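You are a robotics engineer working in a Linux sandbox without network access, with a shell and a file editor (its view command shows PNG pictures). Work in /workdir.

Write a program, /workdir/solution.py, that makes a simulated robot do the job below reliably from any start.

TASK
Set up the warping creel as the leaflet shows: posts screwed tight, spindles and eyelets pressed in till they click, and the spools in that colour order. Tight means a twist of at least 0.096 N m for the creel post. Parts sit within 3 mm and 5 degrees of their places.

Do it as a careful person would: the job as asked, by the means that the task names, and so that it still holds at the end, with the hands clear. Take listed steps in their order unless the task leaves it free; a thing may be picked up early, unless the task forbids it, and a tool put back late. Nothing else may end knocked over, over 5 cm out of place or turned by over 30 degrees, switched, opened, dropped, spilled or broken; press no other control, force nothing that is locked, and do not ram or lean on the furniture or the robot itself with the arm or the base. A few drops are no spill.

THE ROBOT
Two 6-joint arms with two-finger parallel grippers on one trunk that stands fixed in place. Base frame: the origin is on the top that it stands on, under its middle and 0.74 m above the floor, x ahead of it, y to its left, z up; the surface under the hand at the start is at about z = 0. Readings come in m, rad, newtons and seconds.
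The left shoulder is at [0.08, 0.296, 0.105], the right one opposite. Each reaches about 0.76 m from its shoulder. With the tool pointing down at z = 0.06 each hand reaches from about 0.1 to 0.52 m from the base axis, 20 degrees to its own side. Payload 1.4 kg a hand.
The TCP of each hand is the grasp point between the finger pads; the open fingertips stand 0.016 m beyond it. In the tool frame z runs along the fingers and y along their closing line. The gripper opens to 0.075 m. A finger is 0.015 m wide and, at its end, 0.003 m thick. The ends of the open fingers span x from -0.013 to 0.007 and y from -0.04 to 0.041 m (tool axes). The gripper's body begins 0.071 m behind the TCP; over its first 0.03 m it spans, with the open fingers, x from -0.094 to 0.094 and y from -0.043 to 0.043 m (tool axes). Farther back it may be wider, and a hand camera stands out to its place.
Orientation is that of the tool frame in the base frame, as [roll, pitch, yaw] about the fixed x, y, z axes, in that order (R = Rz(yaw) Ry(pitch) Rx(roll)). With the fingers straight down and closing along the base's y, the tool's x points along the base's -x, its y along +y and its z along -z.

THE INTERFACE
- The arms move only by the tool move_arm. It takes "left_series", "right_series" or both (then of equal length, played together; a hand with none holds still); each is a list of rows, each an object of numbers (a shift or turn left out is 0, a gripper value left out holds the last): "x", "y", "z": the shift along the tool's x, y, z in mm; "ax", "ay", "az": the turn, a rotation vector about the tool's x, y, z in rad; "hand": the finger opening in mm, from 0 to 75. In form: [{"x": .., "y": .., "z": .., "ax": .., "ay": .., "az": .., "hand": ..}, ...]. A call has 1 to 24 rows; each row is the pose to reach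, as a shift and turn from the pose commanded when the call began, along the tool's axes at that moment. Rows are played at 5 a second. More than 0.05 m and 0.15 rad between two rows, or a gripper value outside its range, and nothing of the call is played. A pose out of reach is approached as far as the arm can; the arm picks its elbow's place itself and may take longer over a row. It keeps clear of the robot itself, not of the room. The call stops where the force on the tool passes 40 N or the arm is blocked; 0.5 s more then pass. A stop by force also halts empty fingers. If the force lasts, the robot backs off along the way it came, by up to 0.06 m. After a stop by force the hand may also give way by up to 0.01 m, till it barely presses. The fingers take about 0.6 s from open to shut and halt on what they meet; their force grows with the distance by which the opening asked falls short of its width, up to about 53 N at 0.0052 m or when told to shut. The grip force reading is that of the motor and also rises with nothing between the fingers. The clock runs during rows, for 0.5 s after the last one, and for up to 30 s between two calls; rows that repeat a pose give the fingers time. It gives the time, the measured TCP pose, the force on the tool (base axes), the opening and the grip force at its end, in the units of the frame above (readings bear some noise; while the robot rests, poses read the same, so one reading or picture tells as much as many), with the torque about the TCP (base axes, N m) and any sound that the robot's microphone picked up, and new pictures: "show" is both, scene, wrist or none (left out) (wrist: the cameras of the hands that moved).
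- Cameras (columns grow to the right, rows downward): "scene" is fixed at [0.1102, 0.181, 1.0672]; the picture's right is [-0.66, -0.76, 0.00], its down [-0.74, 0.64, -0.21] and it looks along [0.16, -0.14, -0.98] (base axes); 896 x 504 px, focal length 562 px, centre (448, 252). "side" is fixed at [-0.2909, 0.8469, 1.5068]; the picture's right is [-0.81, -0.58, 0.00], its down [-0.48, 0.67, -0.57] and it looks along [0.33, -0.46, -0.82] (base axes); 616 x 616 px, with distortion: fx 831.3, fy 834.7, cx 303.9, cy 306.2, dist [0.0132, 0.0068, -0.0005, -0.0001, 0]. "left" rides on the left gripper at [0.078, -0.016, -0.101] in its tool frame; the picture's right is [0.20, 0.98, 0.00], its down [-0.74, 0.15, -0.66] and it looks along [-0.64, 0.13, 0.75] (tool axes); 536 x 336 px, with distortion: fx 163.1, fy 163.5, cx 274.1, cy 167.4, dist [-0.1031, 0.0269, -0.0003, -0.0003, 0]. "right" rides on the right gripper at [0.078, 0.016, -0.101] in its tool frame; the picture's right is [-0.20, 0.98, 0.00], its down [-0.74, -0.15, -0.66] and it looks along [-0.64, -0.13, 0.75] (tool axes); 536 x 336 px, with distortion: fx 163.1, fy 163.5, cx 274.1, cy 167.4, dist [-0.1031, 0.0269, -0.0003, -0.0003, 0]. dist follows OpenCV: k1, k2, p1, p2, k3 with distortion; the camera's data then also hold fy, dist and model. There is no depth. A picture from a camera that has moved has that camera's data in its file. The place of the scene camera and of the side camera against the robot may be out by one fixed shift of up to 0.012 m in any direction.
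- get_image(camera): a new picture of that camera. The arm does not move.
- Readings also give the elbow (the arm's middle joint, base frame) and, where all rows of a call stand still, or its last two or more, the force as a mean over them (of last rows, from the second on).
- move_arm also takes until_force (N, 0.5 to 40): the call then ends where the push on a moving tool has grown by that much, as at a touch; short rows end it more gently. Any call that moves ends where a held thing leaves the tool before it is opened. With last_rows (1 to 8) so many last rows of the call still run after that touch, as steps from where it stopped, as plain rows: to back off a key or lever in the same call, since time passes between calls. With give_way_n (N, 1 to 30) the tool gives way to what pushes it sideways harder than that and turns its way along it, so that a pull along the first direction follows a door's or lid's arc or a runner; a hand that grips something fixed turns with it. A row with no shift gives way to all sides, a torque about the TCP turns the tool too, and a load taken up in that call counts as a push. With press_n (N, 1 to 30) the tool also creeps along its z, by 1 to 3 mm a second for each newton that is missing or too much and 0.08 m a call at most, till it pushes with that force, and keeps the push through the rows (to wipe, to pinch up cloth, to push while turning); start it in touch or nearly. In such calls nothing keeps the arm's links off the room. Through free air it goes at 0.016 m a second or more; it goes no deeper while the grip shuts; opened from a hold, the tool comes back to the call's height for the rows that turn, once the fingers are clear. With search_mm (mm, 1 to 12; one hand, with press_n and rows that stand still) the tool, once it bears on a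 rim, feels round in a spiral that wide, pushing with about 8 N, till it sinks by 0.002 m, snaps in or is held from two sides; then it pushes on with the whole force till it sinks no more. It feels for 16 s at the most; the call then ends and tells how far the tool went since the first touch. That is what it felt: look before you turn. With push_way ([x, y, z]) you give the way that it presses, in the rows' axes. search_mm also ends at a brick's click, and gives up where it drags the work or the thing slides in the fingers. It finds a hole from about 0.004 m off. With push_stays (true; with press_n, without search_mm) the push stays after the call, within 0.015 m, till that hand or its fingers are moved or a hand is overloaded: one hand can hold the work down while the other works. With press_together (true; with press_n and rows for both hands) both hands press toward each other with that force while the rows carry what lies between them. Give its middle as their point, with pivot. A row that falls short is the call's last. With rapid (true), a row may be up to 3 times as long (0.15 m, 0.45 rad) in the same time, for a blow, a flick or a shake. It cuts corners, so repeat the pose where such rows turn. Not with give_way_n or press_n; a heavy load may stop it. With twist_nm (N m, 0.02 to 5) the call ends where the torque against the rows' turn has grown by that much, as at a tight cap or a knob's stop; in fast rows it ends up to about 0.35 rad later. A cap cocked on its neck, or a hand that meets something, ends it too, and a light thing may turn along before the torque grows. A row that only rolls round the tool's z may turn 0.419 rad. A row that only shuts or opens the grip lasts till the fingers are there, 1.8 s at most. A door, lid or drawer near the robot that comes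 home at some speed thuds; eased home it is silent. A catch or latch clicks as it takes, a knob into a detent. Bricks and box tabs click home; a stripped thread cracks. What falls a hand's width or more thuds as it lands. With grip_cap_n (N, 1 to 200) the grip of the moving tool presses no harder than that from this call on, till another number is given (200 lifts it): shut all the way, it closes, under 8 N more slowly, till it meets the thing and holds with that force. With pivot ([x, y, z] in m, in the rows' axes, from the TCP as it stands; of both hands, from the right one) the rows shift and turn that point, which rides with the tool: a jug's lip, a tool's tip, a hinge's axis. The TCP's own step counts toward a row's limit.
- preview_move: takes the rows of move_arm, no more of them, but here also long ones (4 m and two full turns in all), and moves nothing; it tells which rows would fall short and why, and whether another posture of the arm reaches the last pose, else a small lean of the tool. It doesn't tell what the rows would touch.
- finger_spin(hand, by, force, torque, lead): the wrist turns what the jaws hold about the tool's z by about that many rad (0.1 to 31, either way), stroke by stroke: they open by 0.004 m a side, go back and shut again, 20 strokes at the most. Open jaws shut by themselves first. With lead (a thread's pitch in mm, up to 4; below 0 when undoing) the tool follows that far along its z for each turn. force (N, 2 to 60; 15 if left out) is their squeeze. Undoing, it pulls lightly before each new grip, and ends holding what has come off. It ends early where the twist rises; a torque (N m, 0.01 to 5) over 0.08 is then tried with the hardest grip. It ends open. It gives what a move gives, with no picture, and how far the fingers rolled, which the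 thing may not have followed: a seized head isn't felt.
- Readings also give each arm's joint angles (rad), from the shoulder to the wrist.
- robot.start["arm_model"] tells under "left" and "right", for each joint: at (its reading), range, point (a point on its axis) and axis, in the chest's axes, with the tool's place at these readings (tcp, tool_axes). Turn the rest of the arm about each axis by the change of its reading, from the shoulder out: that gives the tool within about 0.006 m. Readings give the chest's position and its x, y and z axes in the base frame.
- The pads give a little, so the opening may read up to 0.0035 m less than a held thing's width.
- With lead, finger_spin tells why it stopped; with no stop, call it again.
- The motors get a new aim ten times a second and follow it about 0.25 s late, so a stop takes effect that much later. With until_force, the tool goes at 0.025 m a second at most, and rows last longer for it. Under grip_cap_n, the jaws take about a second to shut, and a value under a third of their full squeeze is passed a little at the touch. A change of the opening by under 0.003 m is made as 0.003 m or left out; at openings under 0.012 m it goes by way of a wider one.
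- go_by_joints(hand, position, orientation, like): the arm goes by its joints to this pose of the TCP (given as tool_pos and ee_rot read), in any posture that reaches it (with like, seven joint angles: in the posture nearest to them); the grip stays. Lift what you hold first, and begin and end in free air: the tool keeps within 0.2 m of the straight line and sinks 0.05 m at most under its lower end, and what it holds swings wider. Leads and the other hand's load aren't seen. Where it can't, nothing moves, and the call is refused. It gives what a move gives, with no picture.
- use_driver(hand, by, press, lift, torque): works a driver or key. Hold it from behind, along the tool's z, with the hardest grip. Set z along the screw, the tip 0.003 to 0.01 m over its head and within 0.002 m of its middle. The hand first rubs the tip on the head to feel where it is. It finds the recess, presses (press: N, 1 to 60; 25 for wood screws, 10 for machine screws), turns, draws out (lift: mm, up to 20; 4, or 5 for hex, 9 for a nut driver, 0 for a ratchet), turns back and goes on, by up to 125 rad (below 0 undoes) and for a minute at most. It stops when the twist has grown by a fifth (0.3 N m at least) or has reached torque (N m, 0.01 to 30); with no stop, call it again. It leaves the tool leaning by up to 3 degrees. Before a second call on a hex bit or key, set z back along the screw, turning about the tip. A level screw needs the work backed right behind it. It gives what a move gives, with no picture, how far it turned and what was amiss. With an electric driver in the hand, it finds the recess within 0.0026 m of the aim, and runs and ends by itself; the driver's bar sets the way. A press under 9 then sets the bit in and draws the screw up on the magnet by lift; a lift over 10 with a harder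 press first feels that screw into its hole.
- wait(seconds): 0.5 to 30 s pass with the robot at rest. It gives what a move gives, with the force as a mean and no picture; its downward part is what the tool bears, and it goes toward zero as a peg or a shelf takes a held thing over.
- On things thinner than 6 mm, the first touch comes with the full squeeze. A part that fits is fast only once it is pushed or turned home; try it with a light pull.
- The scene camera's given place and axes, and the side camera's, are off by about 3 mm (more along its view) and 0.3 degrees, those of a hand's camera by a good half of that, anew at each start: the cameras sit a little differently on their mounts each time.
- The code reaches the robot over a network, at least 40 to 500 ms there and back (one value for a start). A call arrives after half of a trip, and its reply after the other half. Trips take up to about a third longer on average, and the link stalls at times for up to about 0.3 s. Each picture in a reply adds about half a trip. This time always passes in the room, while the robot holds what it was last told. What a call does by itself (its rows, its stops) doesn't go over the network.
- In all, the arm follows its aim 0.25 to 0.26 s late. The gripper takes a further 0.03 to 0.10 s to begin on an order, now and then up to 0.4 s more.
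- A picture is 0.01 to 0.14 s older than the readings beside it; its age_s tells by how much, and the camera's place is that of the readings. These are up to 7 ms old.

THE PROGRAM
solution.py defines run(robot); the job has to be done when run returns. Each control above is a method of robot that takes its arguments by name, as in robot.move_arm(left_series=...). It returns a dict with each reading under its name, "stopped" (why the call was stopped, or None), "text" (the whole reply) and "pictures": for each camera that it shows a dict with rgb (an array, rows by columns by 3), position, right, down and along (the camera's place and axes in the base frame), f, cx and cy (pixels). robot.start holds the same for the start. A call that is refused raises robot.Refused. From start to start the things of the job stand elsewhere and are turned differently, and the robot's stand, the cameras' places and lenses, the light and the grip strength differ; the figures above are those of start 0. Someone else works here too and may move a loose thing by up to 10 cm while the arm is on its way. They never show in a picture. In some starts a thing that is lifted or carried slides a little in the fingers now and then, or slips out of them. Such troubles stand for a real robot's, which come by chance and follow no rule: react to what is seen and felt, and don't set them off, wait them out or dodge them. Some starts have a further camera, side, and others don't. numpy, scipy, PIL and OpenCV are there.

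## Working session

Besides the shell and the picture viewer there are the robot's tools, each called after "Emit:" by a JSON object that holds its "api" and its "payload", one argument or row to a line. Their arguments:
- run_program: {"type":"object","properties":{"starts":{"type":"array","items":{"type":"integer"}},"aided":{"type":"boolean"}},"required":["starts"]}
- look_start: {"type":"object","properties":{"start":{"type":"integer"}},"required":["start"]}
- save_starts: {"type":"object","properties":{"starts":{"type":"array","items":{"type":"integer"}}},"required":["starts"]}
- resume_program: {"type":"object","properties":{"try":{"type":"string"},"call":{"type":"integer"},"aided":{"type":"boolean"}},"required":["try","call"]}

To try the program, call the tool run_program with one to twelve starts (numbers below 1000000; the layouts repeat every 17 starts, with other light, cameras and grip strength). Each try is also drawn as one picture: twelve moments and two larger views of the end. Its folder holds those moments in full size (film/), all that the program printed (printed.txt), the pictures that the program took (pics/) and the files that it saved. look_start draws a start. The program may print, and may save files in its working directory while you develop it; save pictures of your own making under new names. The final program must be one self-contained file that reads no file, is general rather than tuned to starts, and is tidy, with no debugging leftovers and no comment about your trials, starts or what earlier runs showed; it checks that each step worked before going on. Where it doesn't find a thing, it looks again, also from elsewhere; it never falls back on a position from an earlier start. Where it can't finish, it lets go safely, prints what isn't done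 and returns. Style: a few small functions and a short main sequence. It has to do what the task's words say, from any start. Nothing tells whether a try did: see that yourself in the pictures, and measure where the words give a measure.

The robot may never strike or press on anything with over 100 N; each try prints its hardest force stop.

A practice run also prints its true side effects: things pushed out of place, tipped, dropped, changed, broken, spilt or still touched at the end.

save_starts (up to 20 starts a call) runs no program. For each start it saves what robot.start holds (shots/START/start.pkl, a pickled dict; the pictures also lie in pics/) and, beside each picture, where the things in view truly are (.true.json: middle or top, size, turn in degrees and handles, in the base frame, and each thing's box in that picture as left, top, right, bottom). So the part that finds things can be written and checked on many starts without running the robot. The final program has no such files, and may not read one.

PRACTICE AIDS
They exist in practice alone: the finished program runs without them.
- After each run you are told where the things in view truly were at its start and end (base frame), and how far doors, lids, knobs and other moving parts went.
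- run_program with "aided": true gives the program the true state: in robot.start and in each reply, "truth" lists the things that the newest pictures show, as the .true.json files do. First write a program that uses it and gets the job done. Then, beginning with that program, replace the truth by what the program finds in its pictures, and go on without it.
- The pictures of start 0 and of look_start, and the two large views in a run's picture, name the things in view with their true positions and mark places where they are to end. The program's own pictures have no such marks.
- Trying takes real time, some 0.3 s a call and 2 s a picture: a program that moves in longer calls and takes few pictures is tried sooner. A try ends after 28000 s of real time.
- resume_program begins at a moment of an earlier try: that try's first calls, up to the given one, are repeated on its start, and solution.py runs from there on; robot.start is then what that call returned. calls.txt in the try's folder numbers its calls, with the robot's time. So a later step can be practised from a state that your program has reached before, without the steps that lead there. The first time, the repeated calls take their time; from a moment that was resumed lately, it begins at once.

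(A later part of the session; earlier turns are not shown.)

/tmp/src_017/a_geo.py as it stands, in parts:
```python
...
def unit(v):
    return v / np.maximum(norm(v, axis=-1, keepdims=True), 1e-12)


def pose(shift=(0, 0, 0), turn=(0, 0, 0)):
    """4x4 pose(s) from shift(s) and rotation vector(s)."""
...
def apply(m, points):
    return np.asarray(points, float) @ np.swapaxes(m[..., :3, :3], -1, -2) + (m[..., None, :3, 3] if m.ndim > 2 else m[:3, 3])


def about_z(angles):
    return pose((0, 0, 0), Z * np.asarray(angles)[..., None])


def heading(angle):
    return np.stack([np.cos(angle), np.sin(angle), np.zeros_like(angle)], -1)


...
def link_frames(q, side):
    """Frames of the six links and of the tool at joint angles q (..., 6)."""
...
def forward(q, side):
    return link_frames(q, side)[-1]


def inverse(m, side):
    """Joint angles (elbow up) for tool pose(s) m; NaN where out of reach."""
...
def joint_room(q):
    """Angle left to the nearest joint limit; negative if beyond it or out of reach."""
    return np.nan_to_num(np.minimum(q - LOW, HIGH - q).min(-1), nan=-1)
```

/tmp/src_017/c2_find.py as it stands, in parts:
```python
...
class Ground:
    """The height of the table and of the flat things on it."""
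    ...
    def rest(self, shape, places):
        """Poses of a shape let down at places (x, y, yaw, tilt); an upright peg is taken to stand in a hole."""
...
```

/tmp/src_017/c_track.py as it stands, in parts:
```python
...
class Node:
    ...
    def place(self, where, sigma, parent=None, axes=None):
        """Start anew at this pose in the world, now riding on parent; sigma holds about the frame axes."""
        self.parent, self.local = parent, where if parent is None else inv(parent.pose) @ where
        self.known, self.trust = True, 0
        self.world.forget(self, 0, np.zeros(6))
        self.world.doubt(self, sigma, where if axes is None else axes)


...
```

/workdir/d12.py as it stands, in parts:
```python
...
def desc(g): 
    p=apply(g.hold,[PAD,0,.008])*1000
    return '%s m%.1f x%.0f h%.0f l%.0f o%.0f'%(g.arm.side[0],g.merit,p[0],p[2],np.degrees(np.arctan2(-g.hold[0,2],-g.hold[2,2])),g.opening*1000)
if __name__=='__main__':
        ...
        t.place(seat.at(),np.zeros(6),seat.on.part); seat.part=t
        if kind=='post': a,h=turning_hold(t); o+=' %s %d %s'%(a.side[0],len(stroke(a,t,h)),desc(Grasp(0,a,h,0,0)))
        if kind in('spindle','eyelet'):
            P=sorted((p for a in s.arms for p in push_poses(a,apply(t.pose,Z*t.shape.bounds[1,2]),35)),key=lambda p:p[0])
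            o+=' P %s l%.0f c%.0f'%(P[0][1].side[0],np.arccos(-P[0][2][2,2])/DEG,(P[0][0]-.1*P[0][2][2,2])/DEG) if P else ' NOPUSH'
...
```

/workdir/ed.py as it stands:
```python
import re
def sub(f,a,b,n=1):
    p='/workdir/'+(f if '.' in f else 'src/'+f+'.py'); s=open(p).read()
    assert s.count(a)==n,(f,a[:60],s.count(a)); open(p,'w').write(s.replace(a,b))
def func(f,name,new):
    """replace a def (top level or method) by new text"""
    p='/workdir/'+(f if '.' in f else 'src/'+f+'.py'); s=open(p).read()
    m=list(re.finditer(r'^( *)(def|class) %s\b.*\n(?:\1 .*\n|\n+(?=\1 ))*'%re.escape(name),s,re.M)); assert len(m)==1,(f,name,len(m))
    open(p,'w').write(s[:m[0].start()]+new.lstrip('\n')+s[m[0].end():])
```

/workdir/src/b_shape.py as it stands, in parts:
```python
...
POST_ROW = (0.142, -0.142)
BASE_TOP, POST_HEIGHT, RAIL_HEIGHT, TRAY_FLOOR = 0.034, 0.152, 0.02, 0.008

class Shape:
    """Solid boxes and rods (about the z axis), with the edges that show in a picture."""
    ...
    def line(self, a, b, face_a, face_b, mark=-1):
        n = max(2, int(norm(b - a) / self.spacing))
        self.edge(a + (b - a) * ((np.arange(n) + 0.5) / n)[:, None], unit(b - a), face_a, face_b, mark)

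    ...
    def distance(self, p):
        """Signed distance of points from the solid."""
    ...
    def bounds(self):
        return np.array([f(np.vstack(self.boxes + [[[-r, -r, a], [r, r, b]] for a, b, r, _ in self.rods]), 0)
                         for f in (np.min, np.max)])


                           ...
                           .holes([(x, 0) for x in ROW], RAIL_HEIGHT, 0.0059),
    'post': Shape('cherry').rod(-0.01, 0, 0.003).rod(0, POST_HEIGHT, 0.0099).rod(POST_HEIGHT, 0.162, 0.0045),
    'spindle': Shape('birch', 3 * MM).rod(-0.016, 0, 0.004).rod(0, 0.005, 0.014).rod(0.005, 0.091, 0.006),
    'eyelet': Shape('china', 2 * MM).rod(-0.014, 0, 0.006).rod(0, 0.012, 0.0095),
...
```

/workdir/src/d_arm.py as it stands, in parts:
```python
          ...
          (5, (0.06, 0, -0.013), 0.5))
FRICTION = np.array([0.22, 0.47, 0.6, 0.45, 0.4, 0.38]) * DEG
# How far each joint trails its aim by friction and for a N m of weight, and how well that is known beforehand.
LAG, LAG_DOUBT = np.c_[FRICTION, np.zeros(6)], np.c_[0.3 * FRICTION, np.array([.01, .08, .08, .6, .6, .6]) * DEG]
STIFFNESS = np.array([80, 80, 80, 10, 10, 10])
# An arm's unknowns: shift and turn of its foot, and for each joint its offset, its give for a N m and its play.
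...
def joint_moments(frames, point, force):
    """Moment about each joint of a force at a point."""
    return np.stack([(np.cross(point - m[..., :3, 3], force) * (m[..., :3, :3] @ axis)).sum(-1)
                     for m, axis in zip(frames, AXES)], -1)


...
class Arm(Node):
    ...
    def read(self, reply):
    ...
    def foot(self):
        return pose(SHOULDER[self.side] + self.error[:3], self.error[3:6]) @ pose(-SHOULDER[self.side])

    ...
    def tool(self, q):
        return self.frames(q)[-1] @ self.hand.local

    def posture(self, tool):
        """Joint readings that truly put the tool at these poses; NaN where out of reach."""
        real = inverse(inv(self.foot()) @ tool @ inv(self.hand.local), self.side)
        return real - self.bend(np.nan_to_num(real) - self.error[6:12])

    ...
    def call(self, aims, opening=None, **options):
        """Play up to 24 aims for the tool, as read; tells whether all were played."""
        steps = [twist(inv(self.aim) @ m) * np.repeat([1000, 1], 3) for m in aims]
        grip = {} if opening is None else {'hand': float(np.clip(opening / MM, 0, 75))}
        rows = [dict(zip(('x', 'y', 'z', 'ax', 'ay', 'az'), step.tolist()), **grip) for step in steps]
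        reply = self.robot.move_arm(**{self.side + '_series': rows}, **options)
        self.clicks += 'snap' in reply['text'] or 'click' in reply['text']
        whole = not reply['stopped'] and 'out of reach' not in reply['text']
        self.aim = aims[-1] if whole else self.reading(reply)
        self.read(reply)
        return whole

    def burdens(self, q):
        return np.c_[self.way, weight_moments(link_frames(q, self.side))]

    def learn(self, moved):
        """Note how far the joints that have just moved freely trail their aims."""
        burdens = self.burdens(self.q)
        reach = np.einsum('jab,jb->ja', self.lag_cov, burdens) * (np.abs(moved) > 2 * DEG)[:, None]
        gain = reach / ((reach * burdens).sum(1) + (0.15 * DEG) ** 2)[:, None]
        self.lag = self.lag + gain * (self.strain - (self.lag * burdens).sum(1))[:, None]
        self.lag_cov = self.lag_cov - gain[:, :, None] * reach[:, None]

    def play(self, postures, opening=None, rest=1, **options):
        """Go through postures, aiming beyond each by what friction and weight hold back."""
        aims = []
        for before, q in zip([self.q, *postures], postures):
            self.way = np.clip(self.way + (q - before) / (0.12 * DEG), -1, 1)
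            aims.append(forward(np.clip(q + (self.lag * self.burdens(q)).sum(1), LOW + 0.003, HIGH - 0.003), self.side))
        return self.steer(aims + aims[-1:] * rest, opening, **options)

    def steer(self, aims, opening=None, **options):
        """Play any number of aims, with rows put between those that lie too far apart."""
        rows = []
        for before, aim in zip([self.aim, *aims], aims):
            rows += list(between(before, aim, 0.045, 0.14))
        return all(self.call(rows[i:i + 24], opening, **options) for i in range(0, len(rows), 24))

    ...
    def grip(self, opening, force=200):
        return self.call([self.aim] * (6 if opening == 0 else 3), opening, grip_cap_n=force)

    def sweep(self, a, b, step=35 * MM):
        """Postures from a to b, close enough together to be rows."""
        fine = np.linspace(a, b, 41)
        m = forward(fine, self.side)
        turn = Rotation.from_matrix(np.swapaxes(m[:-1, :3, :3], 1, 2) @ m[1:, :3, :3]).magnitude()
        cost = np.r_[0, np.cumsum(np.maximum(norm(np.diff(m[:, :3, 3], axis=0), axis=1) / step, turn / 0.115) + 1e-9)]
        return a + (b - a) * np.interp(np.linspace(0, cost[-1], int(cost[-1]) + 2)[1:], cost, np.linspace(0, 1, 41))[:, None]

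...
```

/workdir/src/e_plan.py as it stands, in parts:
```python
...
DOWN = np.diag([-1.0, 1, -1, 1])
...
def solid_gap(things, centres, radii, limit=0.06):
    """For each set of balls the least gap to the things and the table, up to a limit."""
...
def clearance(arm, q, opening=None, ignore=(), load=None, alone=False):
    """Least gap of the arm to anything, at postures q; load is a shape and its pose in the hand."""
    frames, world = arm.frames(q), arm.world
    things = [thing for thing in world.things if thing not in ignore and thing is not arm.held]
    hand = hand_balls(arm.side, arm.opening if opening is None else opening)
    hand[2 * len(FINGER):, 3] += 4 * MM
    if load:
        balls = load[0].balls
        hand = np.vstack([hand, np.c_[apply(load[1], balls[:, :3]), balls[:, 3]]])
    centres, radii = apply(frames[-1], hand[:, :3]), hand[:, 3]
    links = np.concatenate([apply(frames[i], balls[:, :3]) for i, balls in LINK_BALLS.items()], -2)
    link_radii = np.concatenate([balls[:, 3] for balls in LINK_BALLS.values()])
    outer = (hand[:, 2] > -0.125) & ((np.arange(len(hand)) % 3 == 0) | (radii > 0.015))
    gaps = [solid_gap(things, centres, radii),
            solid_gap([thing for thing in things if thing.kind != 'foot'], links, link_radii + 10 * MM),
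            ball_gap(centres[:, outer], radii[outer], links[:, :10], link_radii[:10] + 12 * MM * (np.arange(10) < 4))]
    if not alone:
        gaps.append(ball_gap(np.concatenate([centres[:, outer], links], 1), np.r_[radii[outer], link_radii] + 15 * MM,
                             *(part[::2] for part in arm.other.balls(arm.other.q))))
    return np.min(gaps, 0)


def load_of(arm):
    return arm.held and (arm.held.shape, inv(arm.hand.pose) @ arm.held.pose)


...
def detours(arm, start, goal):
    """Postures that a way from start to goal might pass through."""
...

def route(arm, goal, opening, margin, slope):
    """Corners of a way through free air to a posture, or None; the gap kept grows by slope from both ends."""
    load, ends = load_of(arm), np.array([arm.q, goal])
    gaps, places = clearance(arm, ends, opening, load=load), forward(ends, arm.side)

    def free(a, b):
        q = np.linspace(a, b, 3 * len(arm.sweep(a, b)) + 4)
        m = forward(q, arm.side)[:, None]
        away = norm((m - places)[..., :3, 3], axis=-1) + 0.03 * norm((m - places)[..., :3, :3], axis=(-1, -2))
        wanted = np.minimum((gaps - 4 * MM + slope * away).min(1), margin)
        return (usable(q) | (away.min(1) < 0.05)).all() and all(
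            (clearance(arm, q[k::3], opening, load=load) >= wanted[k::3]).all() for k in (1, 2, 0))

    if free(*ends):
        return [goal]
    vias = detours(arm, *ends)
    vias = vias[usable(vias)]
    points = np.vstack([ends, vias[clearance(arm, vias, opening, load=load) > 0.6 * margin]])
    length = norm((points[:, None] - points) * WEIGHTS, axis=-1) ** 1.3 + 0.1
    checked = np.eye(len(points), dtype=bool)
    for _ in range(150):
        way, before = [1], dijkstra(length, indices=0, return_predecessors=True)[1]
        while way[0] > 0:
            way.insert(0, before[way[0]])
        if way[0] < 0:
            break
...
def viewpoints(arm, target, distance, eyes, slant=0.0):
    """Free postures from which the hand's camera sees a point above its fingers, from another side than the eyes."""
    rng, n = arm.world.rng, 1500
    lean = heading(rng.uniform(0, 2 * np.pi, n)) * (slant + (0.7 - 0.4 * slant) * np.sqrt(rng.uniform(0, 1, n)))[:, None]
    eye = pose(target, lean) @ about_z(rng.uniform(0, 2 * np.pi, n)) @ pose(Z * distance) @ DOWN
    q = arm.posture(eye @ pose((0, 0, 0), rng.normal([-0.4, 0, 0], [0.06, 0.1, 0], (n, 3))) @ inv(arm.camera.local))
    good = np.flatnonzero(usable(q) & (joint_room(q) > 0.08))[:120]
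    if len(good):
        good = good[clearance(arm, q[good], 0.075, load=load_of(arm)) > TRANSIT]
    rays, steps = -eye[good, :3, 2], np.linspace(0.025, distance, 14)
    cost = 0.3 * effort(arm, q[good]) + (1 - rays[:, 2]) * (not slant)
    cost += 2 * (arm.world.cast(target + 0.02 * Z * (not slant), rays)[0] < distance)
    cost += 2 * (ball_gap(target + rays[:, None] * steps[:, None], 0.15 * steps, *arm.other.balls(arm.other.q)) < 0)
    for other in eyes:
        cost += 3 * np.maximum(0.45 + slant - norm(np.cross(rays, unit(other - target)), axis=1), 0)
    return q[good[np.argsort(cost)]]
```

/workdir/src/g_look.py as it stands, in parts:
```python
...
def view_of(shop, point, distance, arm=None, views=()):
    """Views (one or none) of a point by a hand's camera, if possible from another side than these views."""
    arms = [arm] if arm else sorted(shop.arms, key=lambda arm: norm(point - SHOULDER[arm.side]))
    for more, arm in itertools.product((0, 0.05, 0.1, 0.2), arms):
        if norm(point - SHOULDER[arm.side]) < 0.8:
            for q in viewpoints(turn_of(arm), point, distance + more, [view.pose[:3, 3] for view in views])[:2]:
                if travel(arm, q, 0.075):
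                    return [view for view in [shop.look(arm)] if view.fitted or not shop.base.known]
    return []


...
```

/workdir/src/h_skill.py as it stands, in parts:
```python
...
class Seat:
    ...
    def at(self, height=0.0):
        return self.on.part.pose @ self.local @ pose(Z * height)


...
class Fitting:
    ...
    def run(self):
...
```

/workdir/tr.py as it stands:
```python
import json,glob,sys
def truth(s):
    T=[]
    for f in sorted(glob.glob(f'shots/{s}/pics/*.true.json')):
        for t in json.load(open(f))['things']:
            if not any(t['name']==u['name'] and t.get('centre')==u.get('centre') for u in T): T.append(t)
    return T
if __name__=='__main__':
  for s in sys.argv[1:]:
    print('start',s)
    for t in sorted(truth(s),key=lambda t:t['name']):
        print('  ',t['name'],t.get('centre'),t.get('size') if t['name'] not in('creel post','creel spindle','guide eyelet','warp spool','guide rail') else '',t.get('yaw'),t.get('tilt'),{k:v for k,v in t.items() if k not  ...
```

```bash
cd /workdir; cp -r src src_019; cat > p1.py <<'EOF'
from ed import *
# ---- dimensions
sub('b_shape',"= 0.034, 0.152, 0.02, 0.008","= 0.034, 0.149, 0.02, 0.008")
sub('b_shape',"'post': Shape('cherry').rod(-0.01, 0, 0.003).rod(0, POST_HEIGHT, 0.0099).rod(POST_HEIGHT, 0.162, 0.0045),",
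 "'post': Shape('cherry').rod(-0.011, -0.001, 0.003).rod(-0.001, POST_HEIGHT, 0.0099).rod(POST_HEIGHT, 0.161, 0.0045),")
sub('b_shape',".rod(-0.016, 0, 0.004).rod(0, 0.005, 0.014).rod(0.005, 0.091, 0.006),",".rod(-0.017, 0, 0.004).rod(0, 0.005, 0.014).rod(0.005, 0.093, 0.006),")
# ---- arm
sub('d_arm',"FRICTION = np.array([0.22, 0.47, 0.6, 0.45, 0.4, 0.38]) * DEG","FRICTION = np.array([0.25, 0.55, 0.55, 0.42, 0.38, 0.4]) * DEG")
sub('d_arm',"LAG, LAG_DOUBT = np.c_[FRICTION, np.zeros(6)], np.c_[0.3 * FRICTION, np.array([.01, .08, .08, .6, .6, .6]) * DEG]",
"""LAG = np.c_[FRICTION, np.array([0, 0, -0.05, 0.1, -0.5, 0]) * DEG]
LAG_DOUBT = np.c_[0.2 * FRICTION, np.array([0.01, 0.03, 0.04, 0.3, 0.8, 0.8]) * DEG]""")
sub('d_arm',"(0.15 * DEG) ** 2","(0.4 * DEG) ** 2")
sub('d_arm',"""        self.read(reply)
        return whole""","""        for arm in self.world.arms:
            arm.read(reply)
        return whole""")
func('d_arm','play','''
    def play(self, postures, opening=None, rest=1, **options):
        """Go through postures, aiming beyond each by what friction, weight and play hold back."""
        aims = []
        for before, q in zip([self.q, *postures], postures):
            self.way = np.clip(self.way + (q - before) / (0.12 * DEG), -1, 1)
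            beyond = (self.lag * self.burdens(q)).sum(1) + self.error[18:] * (self.way - self.slack)
            aims.append(forward(np.clip(q + beyond, LOW + 0.003, HIGH - 0.003), self.side))
        return self.steer(aims + aims[-1:] * rest, opening, **options)
''')
func('d_arm','move','''
    def move(self, tool, step=12 * MM):
        """Take the tool straight to a true pose; tells whether it could."""
        postures = self.line(tool, step)
        return bool((joint_room(postures) > 0).all()) and self.play(postures)

    def creep(self, tool):
        """Take the tool to a true pose by a slow run-up from above, long enough for every joint to come unstuck."""
        goal, above = self.posture(np.array([tool, pose(8 * MM * Z) @ tool]))
        raising = np.sign(joint_moments(link_frames(goal, self.side), tool[:3, 3], Z) + 1e-3)
        start = np.where(np.abs(above - goal) > RUN_UP, above, goal + RUN_UP * raising).clip(LOW + 0.01, HIGH - 0.01)
        return min(joint_room(goal), joint_room(start)) > 0 and self.play(
            [*self.sweep(self.q, start, 12 * MM), *np.linspace(start, goal, 5)])
''')
sub('d_arm',"STIFFNESS = np.array([80, 80, 80, 10, 10, 10])","STIFFNESS, RUN_UP = np.array([80, 80, 80, 10, 10, 10]), 1.2 * DEG")
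# ---- plan
func('e_plan','usable','''
def room(q):
    """Angle left to a joint's limit, a stretched elbow or a wrist near the shoulder's axis; negative beyond them."""
    wrist = (LINKS[1, 0] + LINKS[2, 2] * np.sin(q[..., 1]) + norm(LINKS[3]) * np.sin(q[..., 1] + q[..., 2] + 1.3306)
             + LINKS[4, 0] * np.cos(q[..., 1:4].sum(-1)))
    return np.fmin(joint_room(q), np.minimum(3 * (wrist - 0.035), q[..., 2] + 1.17))


def usable(q):
    return room(q) > 0.015
''')
sub('e_plan',"link_radii] + 15 * MM,","link_radii] + 20 * MM,")
func('e_plan','travel','''
def travel(arm, goal):
    """Go through free air to a posture; tells whether the arm got there."""
    if joint_room(goal) <= 0:
        return False
    for margin, slope, step in ((TRANSIT, 0.2, 35 * MM), (0.5 * TRANSIT, 0.06, 18 * MM)):
        corners = route(arm, goal, margin, slope)
        if corners:
            rows = [q for a, b in zip([arm.q] + corners, corners) for q in (*arm.sweep(a, b, step), b)]
            last_leg = goal - [arm.q, *corners][-2]
            if not arm.play(rows):
                return False
            arm.learn(last_leg)
            return True
    return False


def set_opening(arm, opening):
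    """Give the empty hand an opening, at a place that has room for it; tells whether it could."""
    if abs(opening - arm.opening) < 2 * MM:
        return True
    places = np.vstack([arm.q, detours(arm, arm.q, arm.q)])
    gaps = np.min([clearance(arm, np.nan_to_num(places), each) for each in np.linspace(arm.opening, opening, 5)], 0)
    return (gaps[0] > 8 * MM or any(travel(arm, q) for q in places[usable(places) & (gaps > 15 * MM)][:3])) and arm.grip(opening, 30)
''')
sub('e_plan',"def route(arm, goal, opening, margin, slope):","def route(arm, goal, margin, slope):")
sub('e_plan',"clearance(arm, ends, opening, load=load)","clearance(arm, ends, load=load)")
sub('e_plan',"clearance(arm, q[k::3], opening, load=load)","clearance(arm, q[k::3], load=load)")
sub('e_plan',"clearance(arm, vias, opening, load=load)","clearance(arm, vias, load=load)")
sub('e_plan',"np.flatnonzero(usable(q) & (joint_room(q) > 0.08))[:120]","np.flatnonzero(room(q) > 0.08)[:120]")
sub('e_plan',"clearance(arm, q[good], 0.075, load=load_of(arm))","clearance(arm, q[good], load=load_of(arm))")
sub('g_look',"if travel(arm, q, 0.075):","if travel(arm, q):")
EOF
PYTHONPATH=. python p1.py; for r in 019_34 019_39 019_40 019_45 018_31 018_32 018_33; do grep -h stroke runs/${r/_/_start}/log.txt 2>/dev/null | awk '{printf "%s:%s ", $4,$6} END {print ""}'; done; ls runs | tail -20; python tr.py 0 2>/dev/null | head -40
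```

```text
0.67:0.04 1.34:0.03 2.00:0.03 2.67:0.02 3.34:0.04 4.01:0.11 4.68:0.20 
0.65:0.06 1.30:0.09 1.95:0.03 2.60:-0.00 3.25:0.02 3.90:0.01 4.55:0.28 5.20:0.31 0.67:0.02 1.34:0.04 2.00:0.01 2.67:0.06 3.34:0.04 4.01:0.12 4.68:0.29 
0.67:0.03 1.34:0.04 2.00:0.06 2.67:0.02 3.34:0.05 4.01:0.07 4.68:0.21 5.34:0.22 0.67:0.04 1.34:0.02 2.00:0.09 2.67:0.05 3.34:0.01 4.01:0.11 4.68:0.28 
0.67:0.03 1.34:0.00 2.00:-0.01 2.67:0.01 3.34:0.00 4.01:0.05 4.68:0.14 5.34:0.13 0.45:0.01 0.90:0.03 1.37:0.02 1.86:0.01 2.35:0.01 2.83:-0.01 3.32:0.01 3.81:0.02 4.30:0.19 4.78:0.18 



016_start23
016_start24
016_start25
016_start26
016_start27
016_start28
016_start29
016_start31
016_start32
016_start33
017_start34
017_start39
017_start40
017_start45
018_start34
019_start34
019_start39
019_start40
019_start45
020_start34
start 0
   creel post [0.402, 0.29, 0.104]  -90.0 0 
   creel post [0.402, 0.36, 0.104]  -90.0 0 
   creel spindle [0.152, 0.308, 0.011]  86.0 96 
   creel spindle [0.508, 0.374, 0.019]  -67.0 95 
   creel spindle [0.198, 0.225, 0.011]  -96.0 95 
   creel spindle [0.148, 0.362, 0.011]  86.0 96 
   guide eyelet [0.217, -0.13, 0.01]  179.0 90 
   guide eyelet [0.306, -0.354, 0.018]  89.0 91 
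   guide eyelet [0.229, -0.366, 0.022]  147.0 90 
   guide eyelet [0.153, -0.209, 0.009]  77.0 74 
   guide rail [0.357, 0.426, 0.018]  0.0 0 
   spool board [0.337, -0.26, 0.013] [0.22, 0.28, 0.026] -90.0 0 
   warp spool [0.43, -0.31, 0.044]  59.0 0 
   warp spool [0.343, -0.199, 0.044]  158.0 0 
   warp spool [0.435, -0.202, 0.044]  -52.0 0 
   warp spool [0.293, -0.294, 0.044]  -45.0 0 
```

```bash
cd /workdir; cat > src/f_grasp.py <<'EOF'
from e_plan import *

# ---------------------------------------------------------------- choosing a grasp

PAD, HOVER, LIFT = -3 * MM, 12 * MM, 25 * MM
Grip = namedtuple('Grip', 'spots reaches width spare force entry release tilt endwise', defaults=[False])
# For each kind of thing: the spots (x, z) at which to hold it, how far beyond the TCP these may lie, its width, the spare
# opening, the squeeze, its heights over home as it enters its seat and as it is let go, and its tilt when put down.
GRIPS = {'post': Grip([(0, z) for z in (0.12, 0.135, 0.1, 0.08)], (0.006, 0.0105), 0.02, 0.022, 50, 0.011, 0.004, 90 * DEG),
         'spindle': Grip([(0, z) for z in (0.035, 0.02, 0.05, 0.07)], (0.008, 0.0115), 0.012, 0.016, 50, 0.017, 0.003, 95.3 * DEG),
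         'eyelet': Grip([(0, 0.0065), (0, 0.0085)], (0.007, 0.009, 0.011), 0.019, 0.012, 30, 0.014, 0.005, 90 * DEG),
         'rail': Grip([(x, 0.011) for x in (0, 0.03, -0.03, 0.06, -0.06, 0.09, -0.09, 0.115, -0.115, 0.135, -0.135)],
                      (0.008,), 0.03, 0.014, 55, 0.012, 0.003, 0),
         **dict.fromkeys(COLOURS, Grip([(0, z) for z in (0.05, 0.06, 0.035)], (0.006,), 0.046, 0.014, 25, 0.088, 0.002, 0))}
# Grips that serve only to get a thing out of a tight place.
MAKESHIFTS = {'eyelet': [GRIPS['eyelet']._replace(spots=[(0, -0.008), (0, -0.011)], width=0.012, spare=0.014),
                         GRIPS['eyelet']._replace(spots=[(0, -0.001)], width=0.026, endwise=True)]}
# The hold is the tool in the frame of the thing, once that frame is turned by the turn.
Grasp = namedtuple('Grasp', 'merit arm grip hold opening turn')


def grasp_pose(spot, lean, reach, endwise=False):
    """The tool in the frame of a thing that it holds."""
    return pose((spot[0], 0, spot[1]), X * np.pi / 2 * endwise) @ pose((0, 0, 0), Y * lean) @ DOWN @ pose((-PAD, 0, -reach))


def fits_hand(thing, holds):
    return thing.shape.distance(apply(holds, PALM[:, :3])).min(-1) > 0.016


def ease(arm, tools, opening, rise, ignore, least):
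    """How well each of these tool poses, and the way straight up from it, suits the arm; -inf where it won't do."""
    merit = np.full(tools.shape[:-2], -np.inf)
    good = (np.abs(tools[..., 2, 1]) < 0.4) & (tools[..., 2, 2] < 0.1)
    good[good] = joint_room(inverse(inv(arm.foot()) @ tools[good], arm.side)) > -0.1
    if not good.any():
        return merit
    q = arm.posture(pose(Z * np.array([0, 3 * MM, rise / 2, rise])[:, None, None]) @ tools[good])
    spare, gaps = room(q).min(0), np.zeros(q.shape[:2])
    fine = spare > 0.015
    for k in range(4):
        for part in np.array_split(np.flatnonzero(fine), fine.sum() // 200 + 1) if fine.any() else []:
            gaps[k, part] = clearance(arm, q[k, part], opening, ignore, alone=True)
        fine &= gaps[k] > least
    value = (np.interp(gaps[1:].min(0) / MM, [-5, 5, 15], [-5, 5.5, 6.5]) + np.interp(spare, [0, 0.08, 0.16], [-4.5, 0.8, 1.5])
             - 3 * np.abs(tools[good][:, 2, 1]) - tools[good][:, 2, 2])
    value -= sum(4 * (norm(q[0] - shunned, axis=1) < 0.35) for shunned in arm.shunned)
    merit[good] = np.where(fine, value, -np.inf)
    return merit


def rate(arm, thing, grip, places, holds, spare=0.7, rise=LIFT, step=10, least=0.5 * MM):
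    """For each place of a thing and each hold, the merit of the best turn of the thing, and that turn."""
    turns = about_z(np.arange(0, 360, step if thing.shape.rods else 180) * DEG)
    if thing.shape.boxes:
        turns = np.vstack([turns @ pose((0, 0, 0), X * roll * DEG) for roll in (0, 3, -3, 6, -6)])
    merit = ease(arm, places[..., None, None, :, :] @ turns @ holds[:, None], grip.width + spare * grip.spare, rise, [thing], least)
    merit -= 30 * np.abs(turns[:, 2, 1])
    return merit.max(-1), turns[merit.argmax(-1)]


def rate_at_seat(arm, thing, seat, holds, **options):
    grip = GRIPS[thing.kind]
    return rate(arm, thing, grip, seat.at(grip.release), holds, rise=grip.entry + HOVER - grip.release, **options)


class Reach:
    """The ways in which one arm can take a thing from where it is, with one grip."""

    def __init__(self, arm, thing, grip):
        self.arm, self.thing, self.grip = arm, thing, grip
        holds, cost, reach = map(np.array, zip(*[
            (grasp_pose(spot, lean * DEG, reach, grip.endwise), 0.3 * i + 150 * reach, reach) for i, spot in enumerate(grip.spots)
            for reach in grip.reaches for lean in ([0] if grip.endwise else range(-140, 141, 5))]))
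        clear = fits_hand(thing, holds)
        self.holds, self.cost, self.plain = holds[clear], cost[clear], np.flatnonzero(reach[clear] == reach.max())

    @cached_property
    def picks(self):
        """The merit and turn of each hold where the thing is, and the opening; in a tight place that is narrower."""
        best, where = None, self.thing.pose
        for spare, least in ((1, 0.5 * MM), (0.4, 0), (0.3, -2 * MM)):
            merit, turns = rate(self.arm, self.thing, self.grip, where, self.holds, spare, LIFT, 20 if where[2, 2] > 0.9 else 10, least)
            merit = merit - self.cost - 3 * (1 - spare)
            if best is None or merit.max() > best[0].max():
                best = merit, turns, self.grip.width + spare * self.grip.spare
            if best[0].max() > 1:
                break
        return best

    def grasp(self, merit, i):
        return Grasp(merit, self.arm, self.grip, self.holds[i], self.picks[2], self.picks[1][i])

    def direct(self, seat):
        """The best grasp that takes the thing to its seat, or None."""
        picks, best = self.picks[0], None
        order = np.argsort(-picks)[:np.isfinite(picks).sum()]
        for batch in np.array_split(order, len(order) // 16 + 1) if len(order) else []:
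            if best and best.merit > picks[batch[0]] + 8:
                break
            merit = picks[batch] + rate_at_seat(self.arm, self.thing, seat, self.holds[batch])[0]
            if merit.max() > (best.merit if best else -np.inf):
                best = self.grasp(merit.max(), batch[merit.argmax()])
        return best

    def varied(self, merits):
        """A few of the best holds, no two with the same lean."""
        chosen = []
        for i in np.argsort(-merits)[:np.isfinite(merits).sum()]:
            if (self.holds[chosen, :3, 2] @ self.holds[i, :3, 2] < np.cos(12 * DEG)).all():
                chosen.append(i)
        return np.array(chosen[:8 if self.grip.tilt else 3], int)


def resting_places(thing, n=400):
    """Poses in which a thing can be put down in the open, on the bare table or in a tray."""
    world, ground, size = thing.world, Ground(thing.world), norm(np.diff(thing.shape.bounds, axis=0))
    height = ground.at(GRID)
    flat = (world.bare & (height == 0)) | (np.abs(height - TRAY_FLOOR) < MM)
    spots = GRID[cv2.distanceTransform(flat.astype(np.uint8), cv2.DIST_L2, 3) * CELL > min(size / 2 + 0.02, 0.05)]
    spots = spots[np.min([norm(spots - at, axis=1) for at in SHOULDER.values()], 0) < 0.5]
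    places = np.c_[spots[world.rng.integers(len(spots), size=n), :2], world.rng.uniform(0, 2 * np.pi, n), [GRIPS[thing.kind].tilt] * n]
    places[:, :2] -= heading(places[:, 2])[:, :2] * np.sin(places[:, 3:]) * thing.shape.bounds.mean(0)[2]
    poses, balls = ground.rest(thing.shape, places), thing.shape.balls
    others = [other for other in world.things if other is not thing]
    return poses[solid_gap(others, apply(poses, balls[:, :3]) + 0.008 * Z, balls[:, 3]) > 0.006]


def rate_at_rest(arm, thing, grip, places, holds, **options):
    return rate(arm, thing, grip, places, holds, step=20 if grip.endwise else 180 if grip.tilt else 40, **options)


def by_way_of_rest(reaches, makeshifts, seat):
    """Grasps that take a thing to a resting place from which it can be taken to its seat, each with that place."""
    thing, grip = reaches[0].thing, reaches[0].grip
    places = resting_places(thing)
    onward = np.full(len(places), -np.inf)
    for reach in reaches:
        puts = np.full(len(reach.cost), -np.inf)
        puts[reach.plain] = rate_at_seat(reach.arm, thing, seat, reach.holds[reach.plain], step=20)[0] - reach.cost[reach.plain]
        holds = reach.varied(puts)
        if len(holds):
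            onward = np.maximum(onward, (rate_at_rest(reach.arm, thing, grip, places, reach.holds[holds], spare=1)[0] + puts[holds]).max(1))
    onward -= 2 * norm(places[:, :3, 3] - thing.pose[:3, 3], axis=1)
    options = []
    for batch in np.array_split(np.argsort(-onward), len(places) // 40 + 1):
        for reach in reaches + makeshifts:
            holds = reach.varied(reach.picks[0])
            if len(holds):
                puts = rate_at_rest(reach.arm, thing, reach.grip, places[batch], reach.holds[holds])[0]
                merit = onward[batch, None] + reach.picks[0][holds] + puts - (18 if reach in reaches else 20)
                i, k = np.unravel_index(merit.argmax(), merit.shape)
                options.append((reach.grasp(merit[i, k], holds[k]), places[batch[i]]))
        if any(np.isfinite(grasp.merit) for grasp, _ in options):
            break
    return options


def plan(thing, seat):
    """A grasp for a thing, and the place at which it is to be put down first, if it can't go straight to its seat."""
    reaches, makeshifts = ([Reach(arm, thing, grip) for arm in thing.world.arms for grip in grips]
                           for grips in ([GRIPS[thing.kind]], MAKESHIFTS.get(thing.kind, [])))
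    options = [(grasp, None) for grasp in (reach.direct(seat) for reach in reaches) if grasp]
    if not any(grasp.merit > 10 for grasp, _ in options):
        options += by_way_of_rest(reaches, makeshifts, seat)
    return max((option for option in options if np.isfinite(option[0].merit)), key=lambda option: option[0].merit, default=(None, None))


def stand_off(arm, tool, opening, distance=0.035):
    """The pose near this one from which the open hand has the clearest straight way to it."""
    ways = unit(np.array([Z, -tool[:3, 2], Z - tool[:3, 2], tool[:3, 0], tool[:3, 0] + Z, -tool[:3, 0] + Z, -tool[:3, 0]]))
    poses = pose(ways[:, None] * np.linspace(0.25, 1, 4)[:, None] * distance) @ tool
    q = arm.posture(poses)
    gaps = np.where(usable(q), clearance(arm, np.nan_to_num(q).reshape(-1, 6), opening).reshape(-1, 4), -1)
    merit = np.minimum(gaps.min(1), 4 * MM) + 0.1 * np.minimum(gaps[:, -1], 10 * MM) - 0.1 * MM * np.arange(len(ways))
    return poses[merit.argmax(), -1] if merit.max() > -0.5 else tool


def stroke(arm, post, hold):
    """The longest run of postures in which the hand turns clockwise with a post."""
    q = arm.posture(post.pose @ about_z(-np.arange(0, 720, 6.5) * DEG) @ hold)
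    good = room(q) > 0.03
    if good.any():
        good[good] = clearance(arm, q[good], 0.04, [post], alone=True) > 6 * MM
    return q[max((run[good[run]] for run in np.split(np.arange(len(q)), np.flatnonzero(~good))), key=len)]


def turning_hold(post):
    """The arm and the hold that give the longest strokes with a post."""
    holds = [grasp_pose((0, height), lean * DEG, 0) for lean in (0, -8, -16, -24, 8, 16, 24) for height in (0.125, 0.11, 0.09)]
    return max(((arm, hold) for arm in post.world.arms for hold in holds if fits_hand(post, hold)),
               key=lambda option: min(len(stroke(option[0], post, option[1])), 30) - 15 * abs(option[1][0, 2]))


def yielding(arm, q, point):
    """How far beyond postures q the joints have to be aimed for each newton that bears down on a point."""
    moments = joint_moments(link_frames(q, arm.side), apply(inv(arm.foot()), point), -Z)
    return moments * (1 / STIFFNESS + np.abs(arm.error[12:18]))


def push_poses(arm, point, n=2500):
    """Tool poses about a point in which the shut fingertips can bear down on it, and what each costs."""
    rng = arm.world.rng
    turns = pose((0, 0, 0), heading(rng.uniform(0, 2 * np.pi, n)) * rng.uniform(0, 1.1, (n, 1))) @ about_z(rng.uniform(0, 2 * np.pi, n)) @ DOWN
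    tools = turns @ pose(np.clip(5 * turns[:, 2, :3], -1, 1) * [0.007, 0.003, 0] - [-0.002, 0, 0.016])
    q = arm.posture(pose(point + np.array([0, 0.016])[:, None, None] * Z) @ tools)
    good = (room(q) > 0.03).all(0)
    tools, q = tools[good], q[0, good]
    give = yielding(arm, q, point) if len(q) else q
    cost = np.where(joint_room(q + 25 * give) > 0.02, 35 * norm(give, axis=1) + 0.1 * tools[:, 2, 2], np.inf)
    cost += 0.1 * (joint_room(q + 35 * give) < 0.02) + sum(0.1 * (norm(q - shunned, axis=1) < 0.35) for shunned in arm.shunned)
    best = np.argsort(cost)[:min(np.isfinite(cost).sum(), 40)]
    return [(cost[i], arm, tools[i]) for i in best if clearance(arm, arm.posture(pose(point + 0.012 * Z) @ tools[i])[None], 0, alone=True) > 7 * MM]
EOF
python - <<'EOF'
import sys; sys.path[:0]=['/workdir']
from ed import *
sub('d12.py',"a,h,0,0)","a,0,h,0,0)")
sub('d12.py',",35)),key",")),key")
sub('d12.py',"return '%s m%.1f","return ('' if not g.grip or g.grip in GRIPS.values() else 'END ' if g.grip.endwise else 'SHANK ')+'%s m%.1f")
EOF
export OMP_NUM_THREADS=1; (python d12.py eyelet 0 1 2 4 5 6 > v/a.txt 2>&1 &); python d12.py eyelet 7 8 9 10 11 12 > v/b.txt 2>&1; sleep 20; cat v/a.txt v/b.txt
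```

```text
layout 0 [0.34 0.05] ['eyelet', 'eyelet', 'eyelet', 'eyelet']
   ey: r m13.7 x-3 h8 l-70 o31 P l l34 c22 | ey: END l m7.2 x0 h-1 l-0 o38 > r m13.8 x-1 h7 l-85 o31 P l l37 c24 | ey: r m10.8 x-3 h9 l-85 o31 P l l38 c27 | ey: - P r l39 c27 7s
layout 1 [0.29 0.2 ] ['eyelet', 'eyelet', 'eyelet', 'eyelet']
   ey: SHANK r m1.2 x3 h-10 l70 o16 > r m13.8 x-1 h7 l-85 o31 P l l24 c18 | ey: l m13.6 x-1 h8 l-90 o31 P l l24 c20 | ey: l m13.6 x-1 h11 l-20 o31 P l l26 c18 | ey: - P l l18 c19 7s
layout 2 [0.34 0.15] ['eyelet', 'eyelet', 'eyelet', 'eyelet']
   ey: END r m7.2 x0 h-1 l-0 o38 > r m13.8 x-1 h7 l-85 o31 P l l23 c23 | ey: r m12.3 x-3 h6 l-95 o31 P l l28 c22 | ey: - P l l24 c24 | ey: - P l l33 c26 9s
layout 4 [0.29 0.15] []
   ey: r m13.8 x-1 h7 l-85 o31 P l l37 c26 | ey: r m14.9 x-2 h8 l-50 o31 P l l29 c23 | ey: r m13.8 x-2 h8 l-50 o31 P l l24 c24 | ey: r m15.3 x1 h9 l45 o31 P l l26 c25 5s
layout 5 [0.34 0.3 ] ['yellow']
   ey: END l m5.1 x0 h-1 l-0 o38 > l m13.8 x-1 h7 l-85 o31 P l l24 c18 | ey: END l m1.4 x0 h-1 l-0 o30 > r m13.8 x-1 h7 l-90 o31 P l l26 c18 | ey: l m14.0 x-3 h8 l-65 o31 P l l22 c17 | ey: l m13.5 x-1 h7 l-90 o31 P l l27 c18 10s
layout 6 [0.34 0.35] ['red', 'eyelet', 'eyelet', 'eyelet', 'eyelet']
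   ey: SHANK l m8.1 x-3 h-9 l-110 o26 > l m13.8 x-1 h7 l-85 o31 P l l20 c15 | ey: l m14.4 x-1 h9 l-55 o31 P l l20 c14 | ey: - P l l22 c15 | ey: - P l l19 c15 6s
layout 7 [0.29 0.2 ] ['spindle', 'spindle', 'spindle', 'spindle', 'eyelet', 'eyelet', 'eyelet', 'eyelet']
   ey: SHANK l m6.9 x3 h-12 l105 o26 > l m13.8 x-1 h7 l-85 o31 P l l30 c23 | ey: r m14.2 x1 h8 l-65 o31 P l l36 c23 | ey: r m13.0 x-3 h7 l-85 o31 P l l28 c22 | ey: - P l l24 c24 7s
layout 8 [0.34 0.05] ['yellow', 'eyelet', 'eyelet', 'eyelet', 'eyelet']
   ey: r m14.0 x-3 h8 l-60 o31 P l l28 c26 | ey: r m13.9 x-2 h8 l-50 o31 P l l34 c27 | ey: r m13.0 x-2 h11 l-30 o31 P r l36 c27 | ey: - P r l33 c25 4s
layout 9 [0.34 0.05] ['yellow', 'eyelet', 'eyelet', 'eyelet', 'eyelet']
   ey: r m8.1 x-3 h8 l-70 o23 P l l20 c21 | ey: r m13.9 x-2 h8 l-50 o31 P l l29 c22 | ey: r m12.5 x3 h10 l60 o31 P l l32 c25 | ey: - P r l37 c28 6s
layout 10 [0.24 0.3 ] ['eyelet', 'eyelet', 'eyelet', 'eyelet']
   ey: l m13.8 x-2 h8 l-55 o31 P l l34 c24 | ey: SHANK r m4.1 x3 h-10 l70 o18 > r m13.8 x-1 h7 l-85 o31 P l l36 c30 | ey: r m13.8 x1 h8 l-85 o31 P l l44 c27 | ey: - P l l33 c21 6s
layout 11 [0.34 0.15] []
   ey: END l m7.6 x0 h-1 l-0 o38 > r m13.8 x-1 h7 l-85 o31 P l l24 c17 | ey: l m13.8 x-3 h7 l-80 o31 P l l26 c18 | ey: r m13.8 x-1 h7 l-90 o31 P l l26 c18 | ey: END l m8.0 x0 h-1 l-0 o38 > r m13.8 x-1 h7 l-85 o31 P l l28 c21 11s
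layout 12 [0.29 0.35] ['eyelet', 'eyelet', 'eyelet', 'eyelet']
   ey: SHANK l m8.4 x1 h-8 l90 o26 > l m13.8 x-2 h8 l-55 o31 P l l24 c16 | ey: l m14.1 x-2 h9 l-40 o31 P l l17 c17 | ey: l m13.6 x-1 h11 l-25 o31 P l l31 c19 | ey: - P l l26 c19 7s
```

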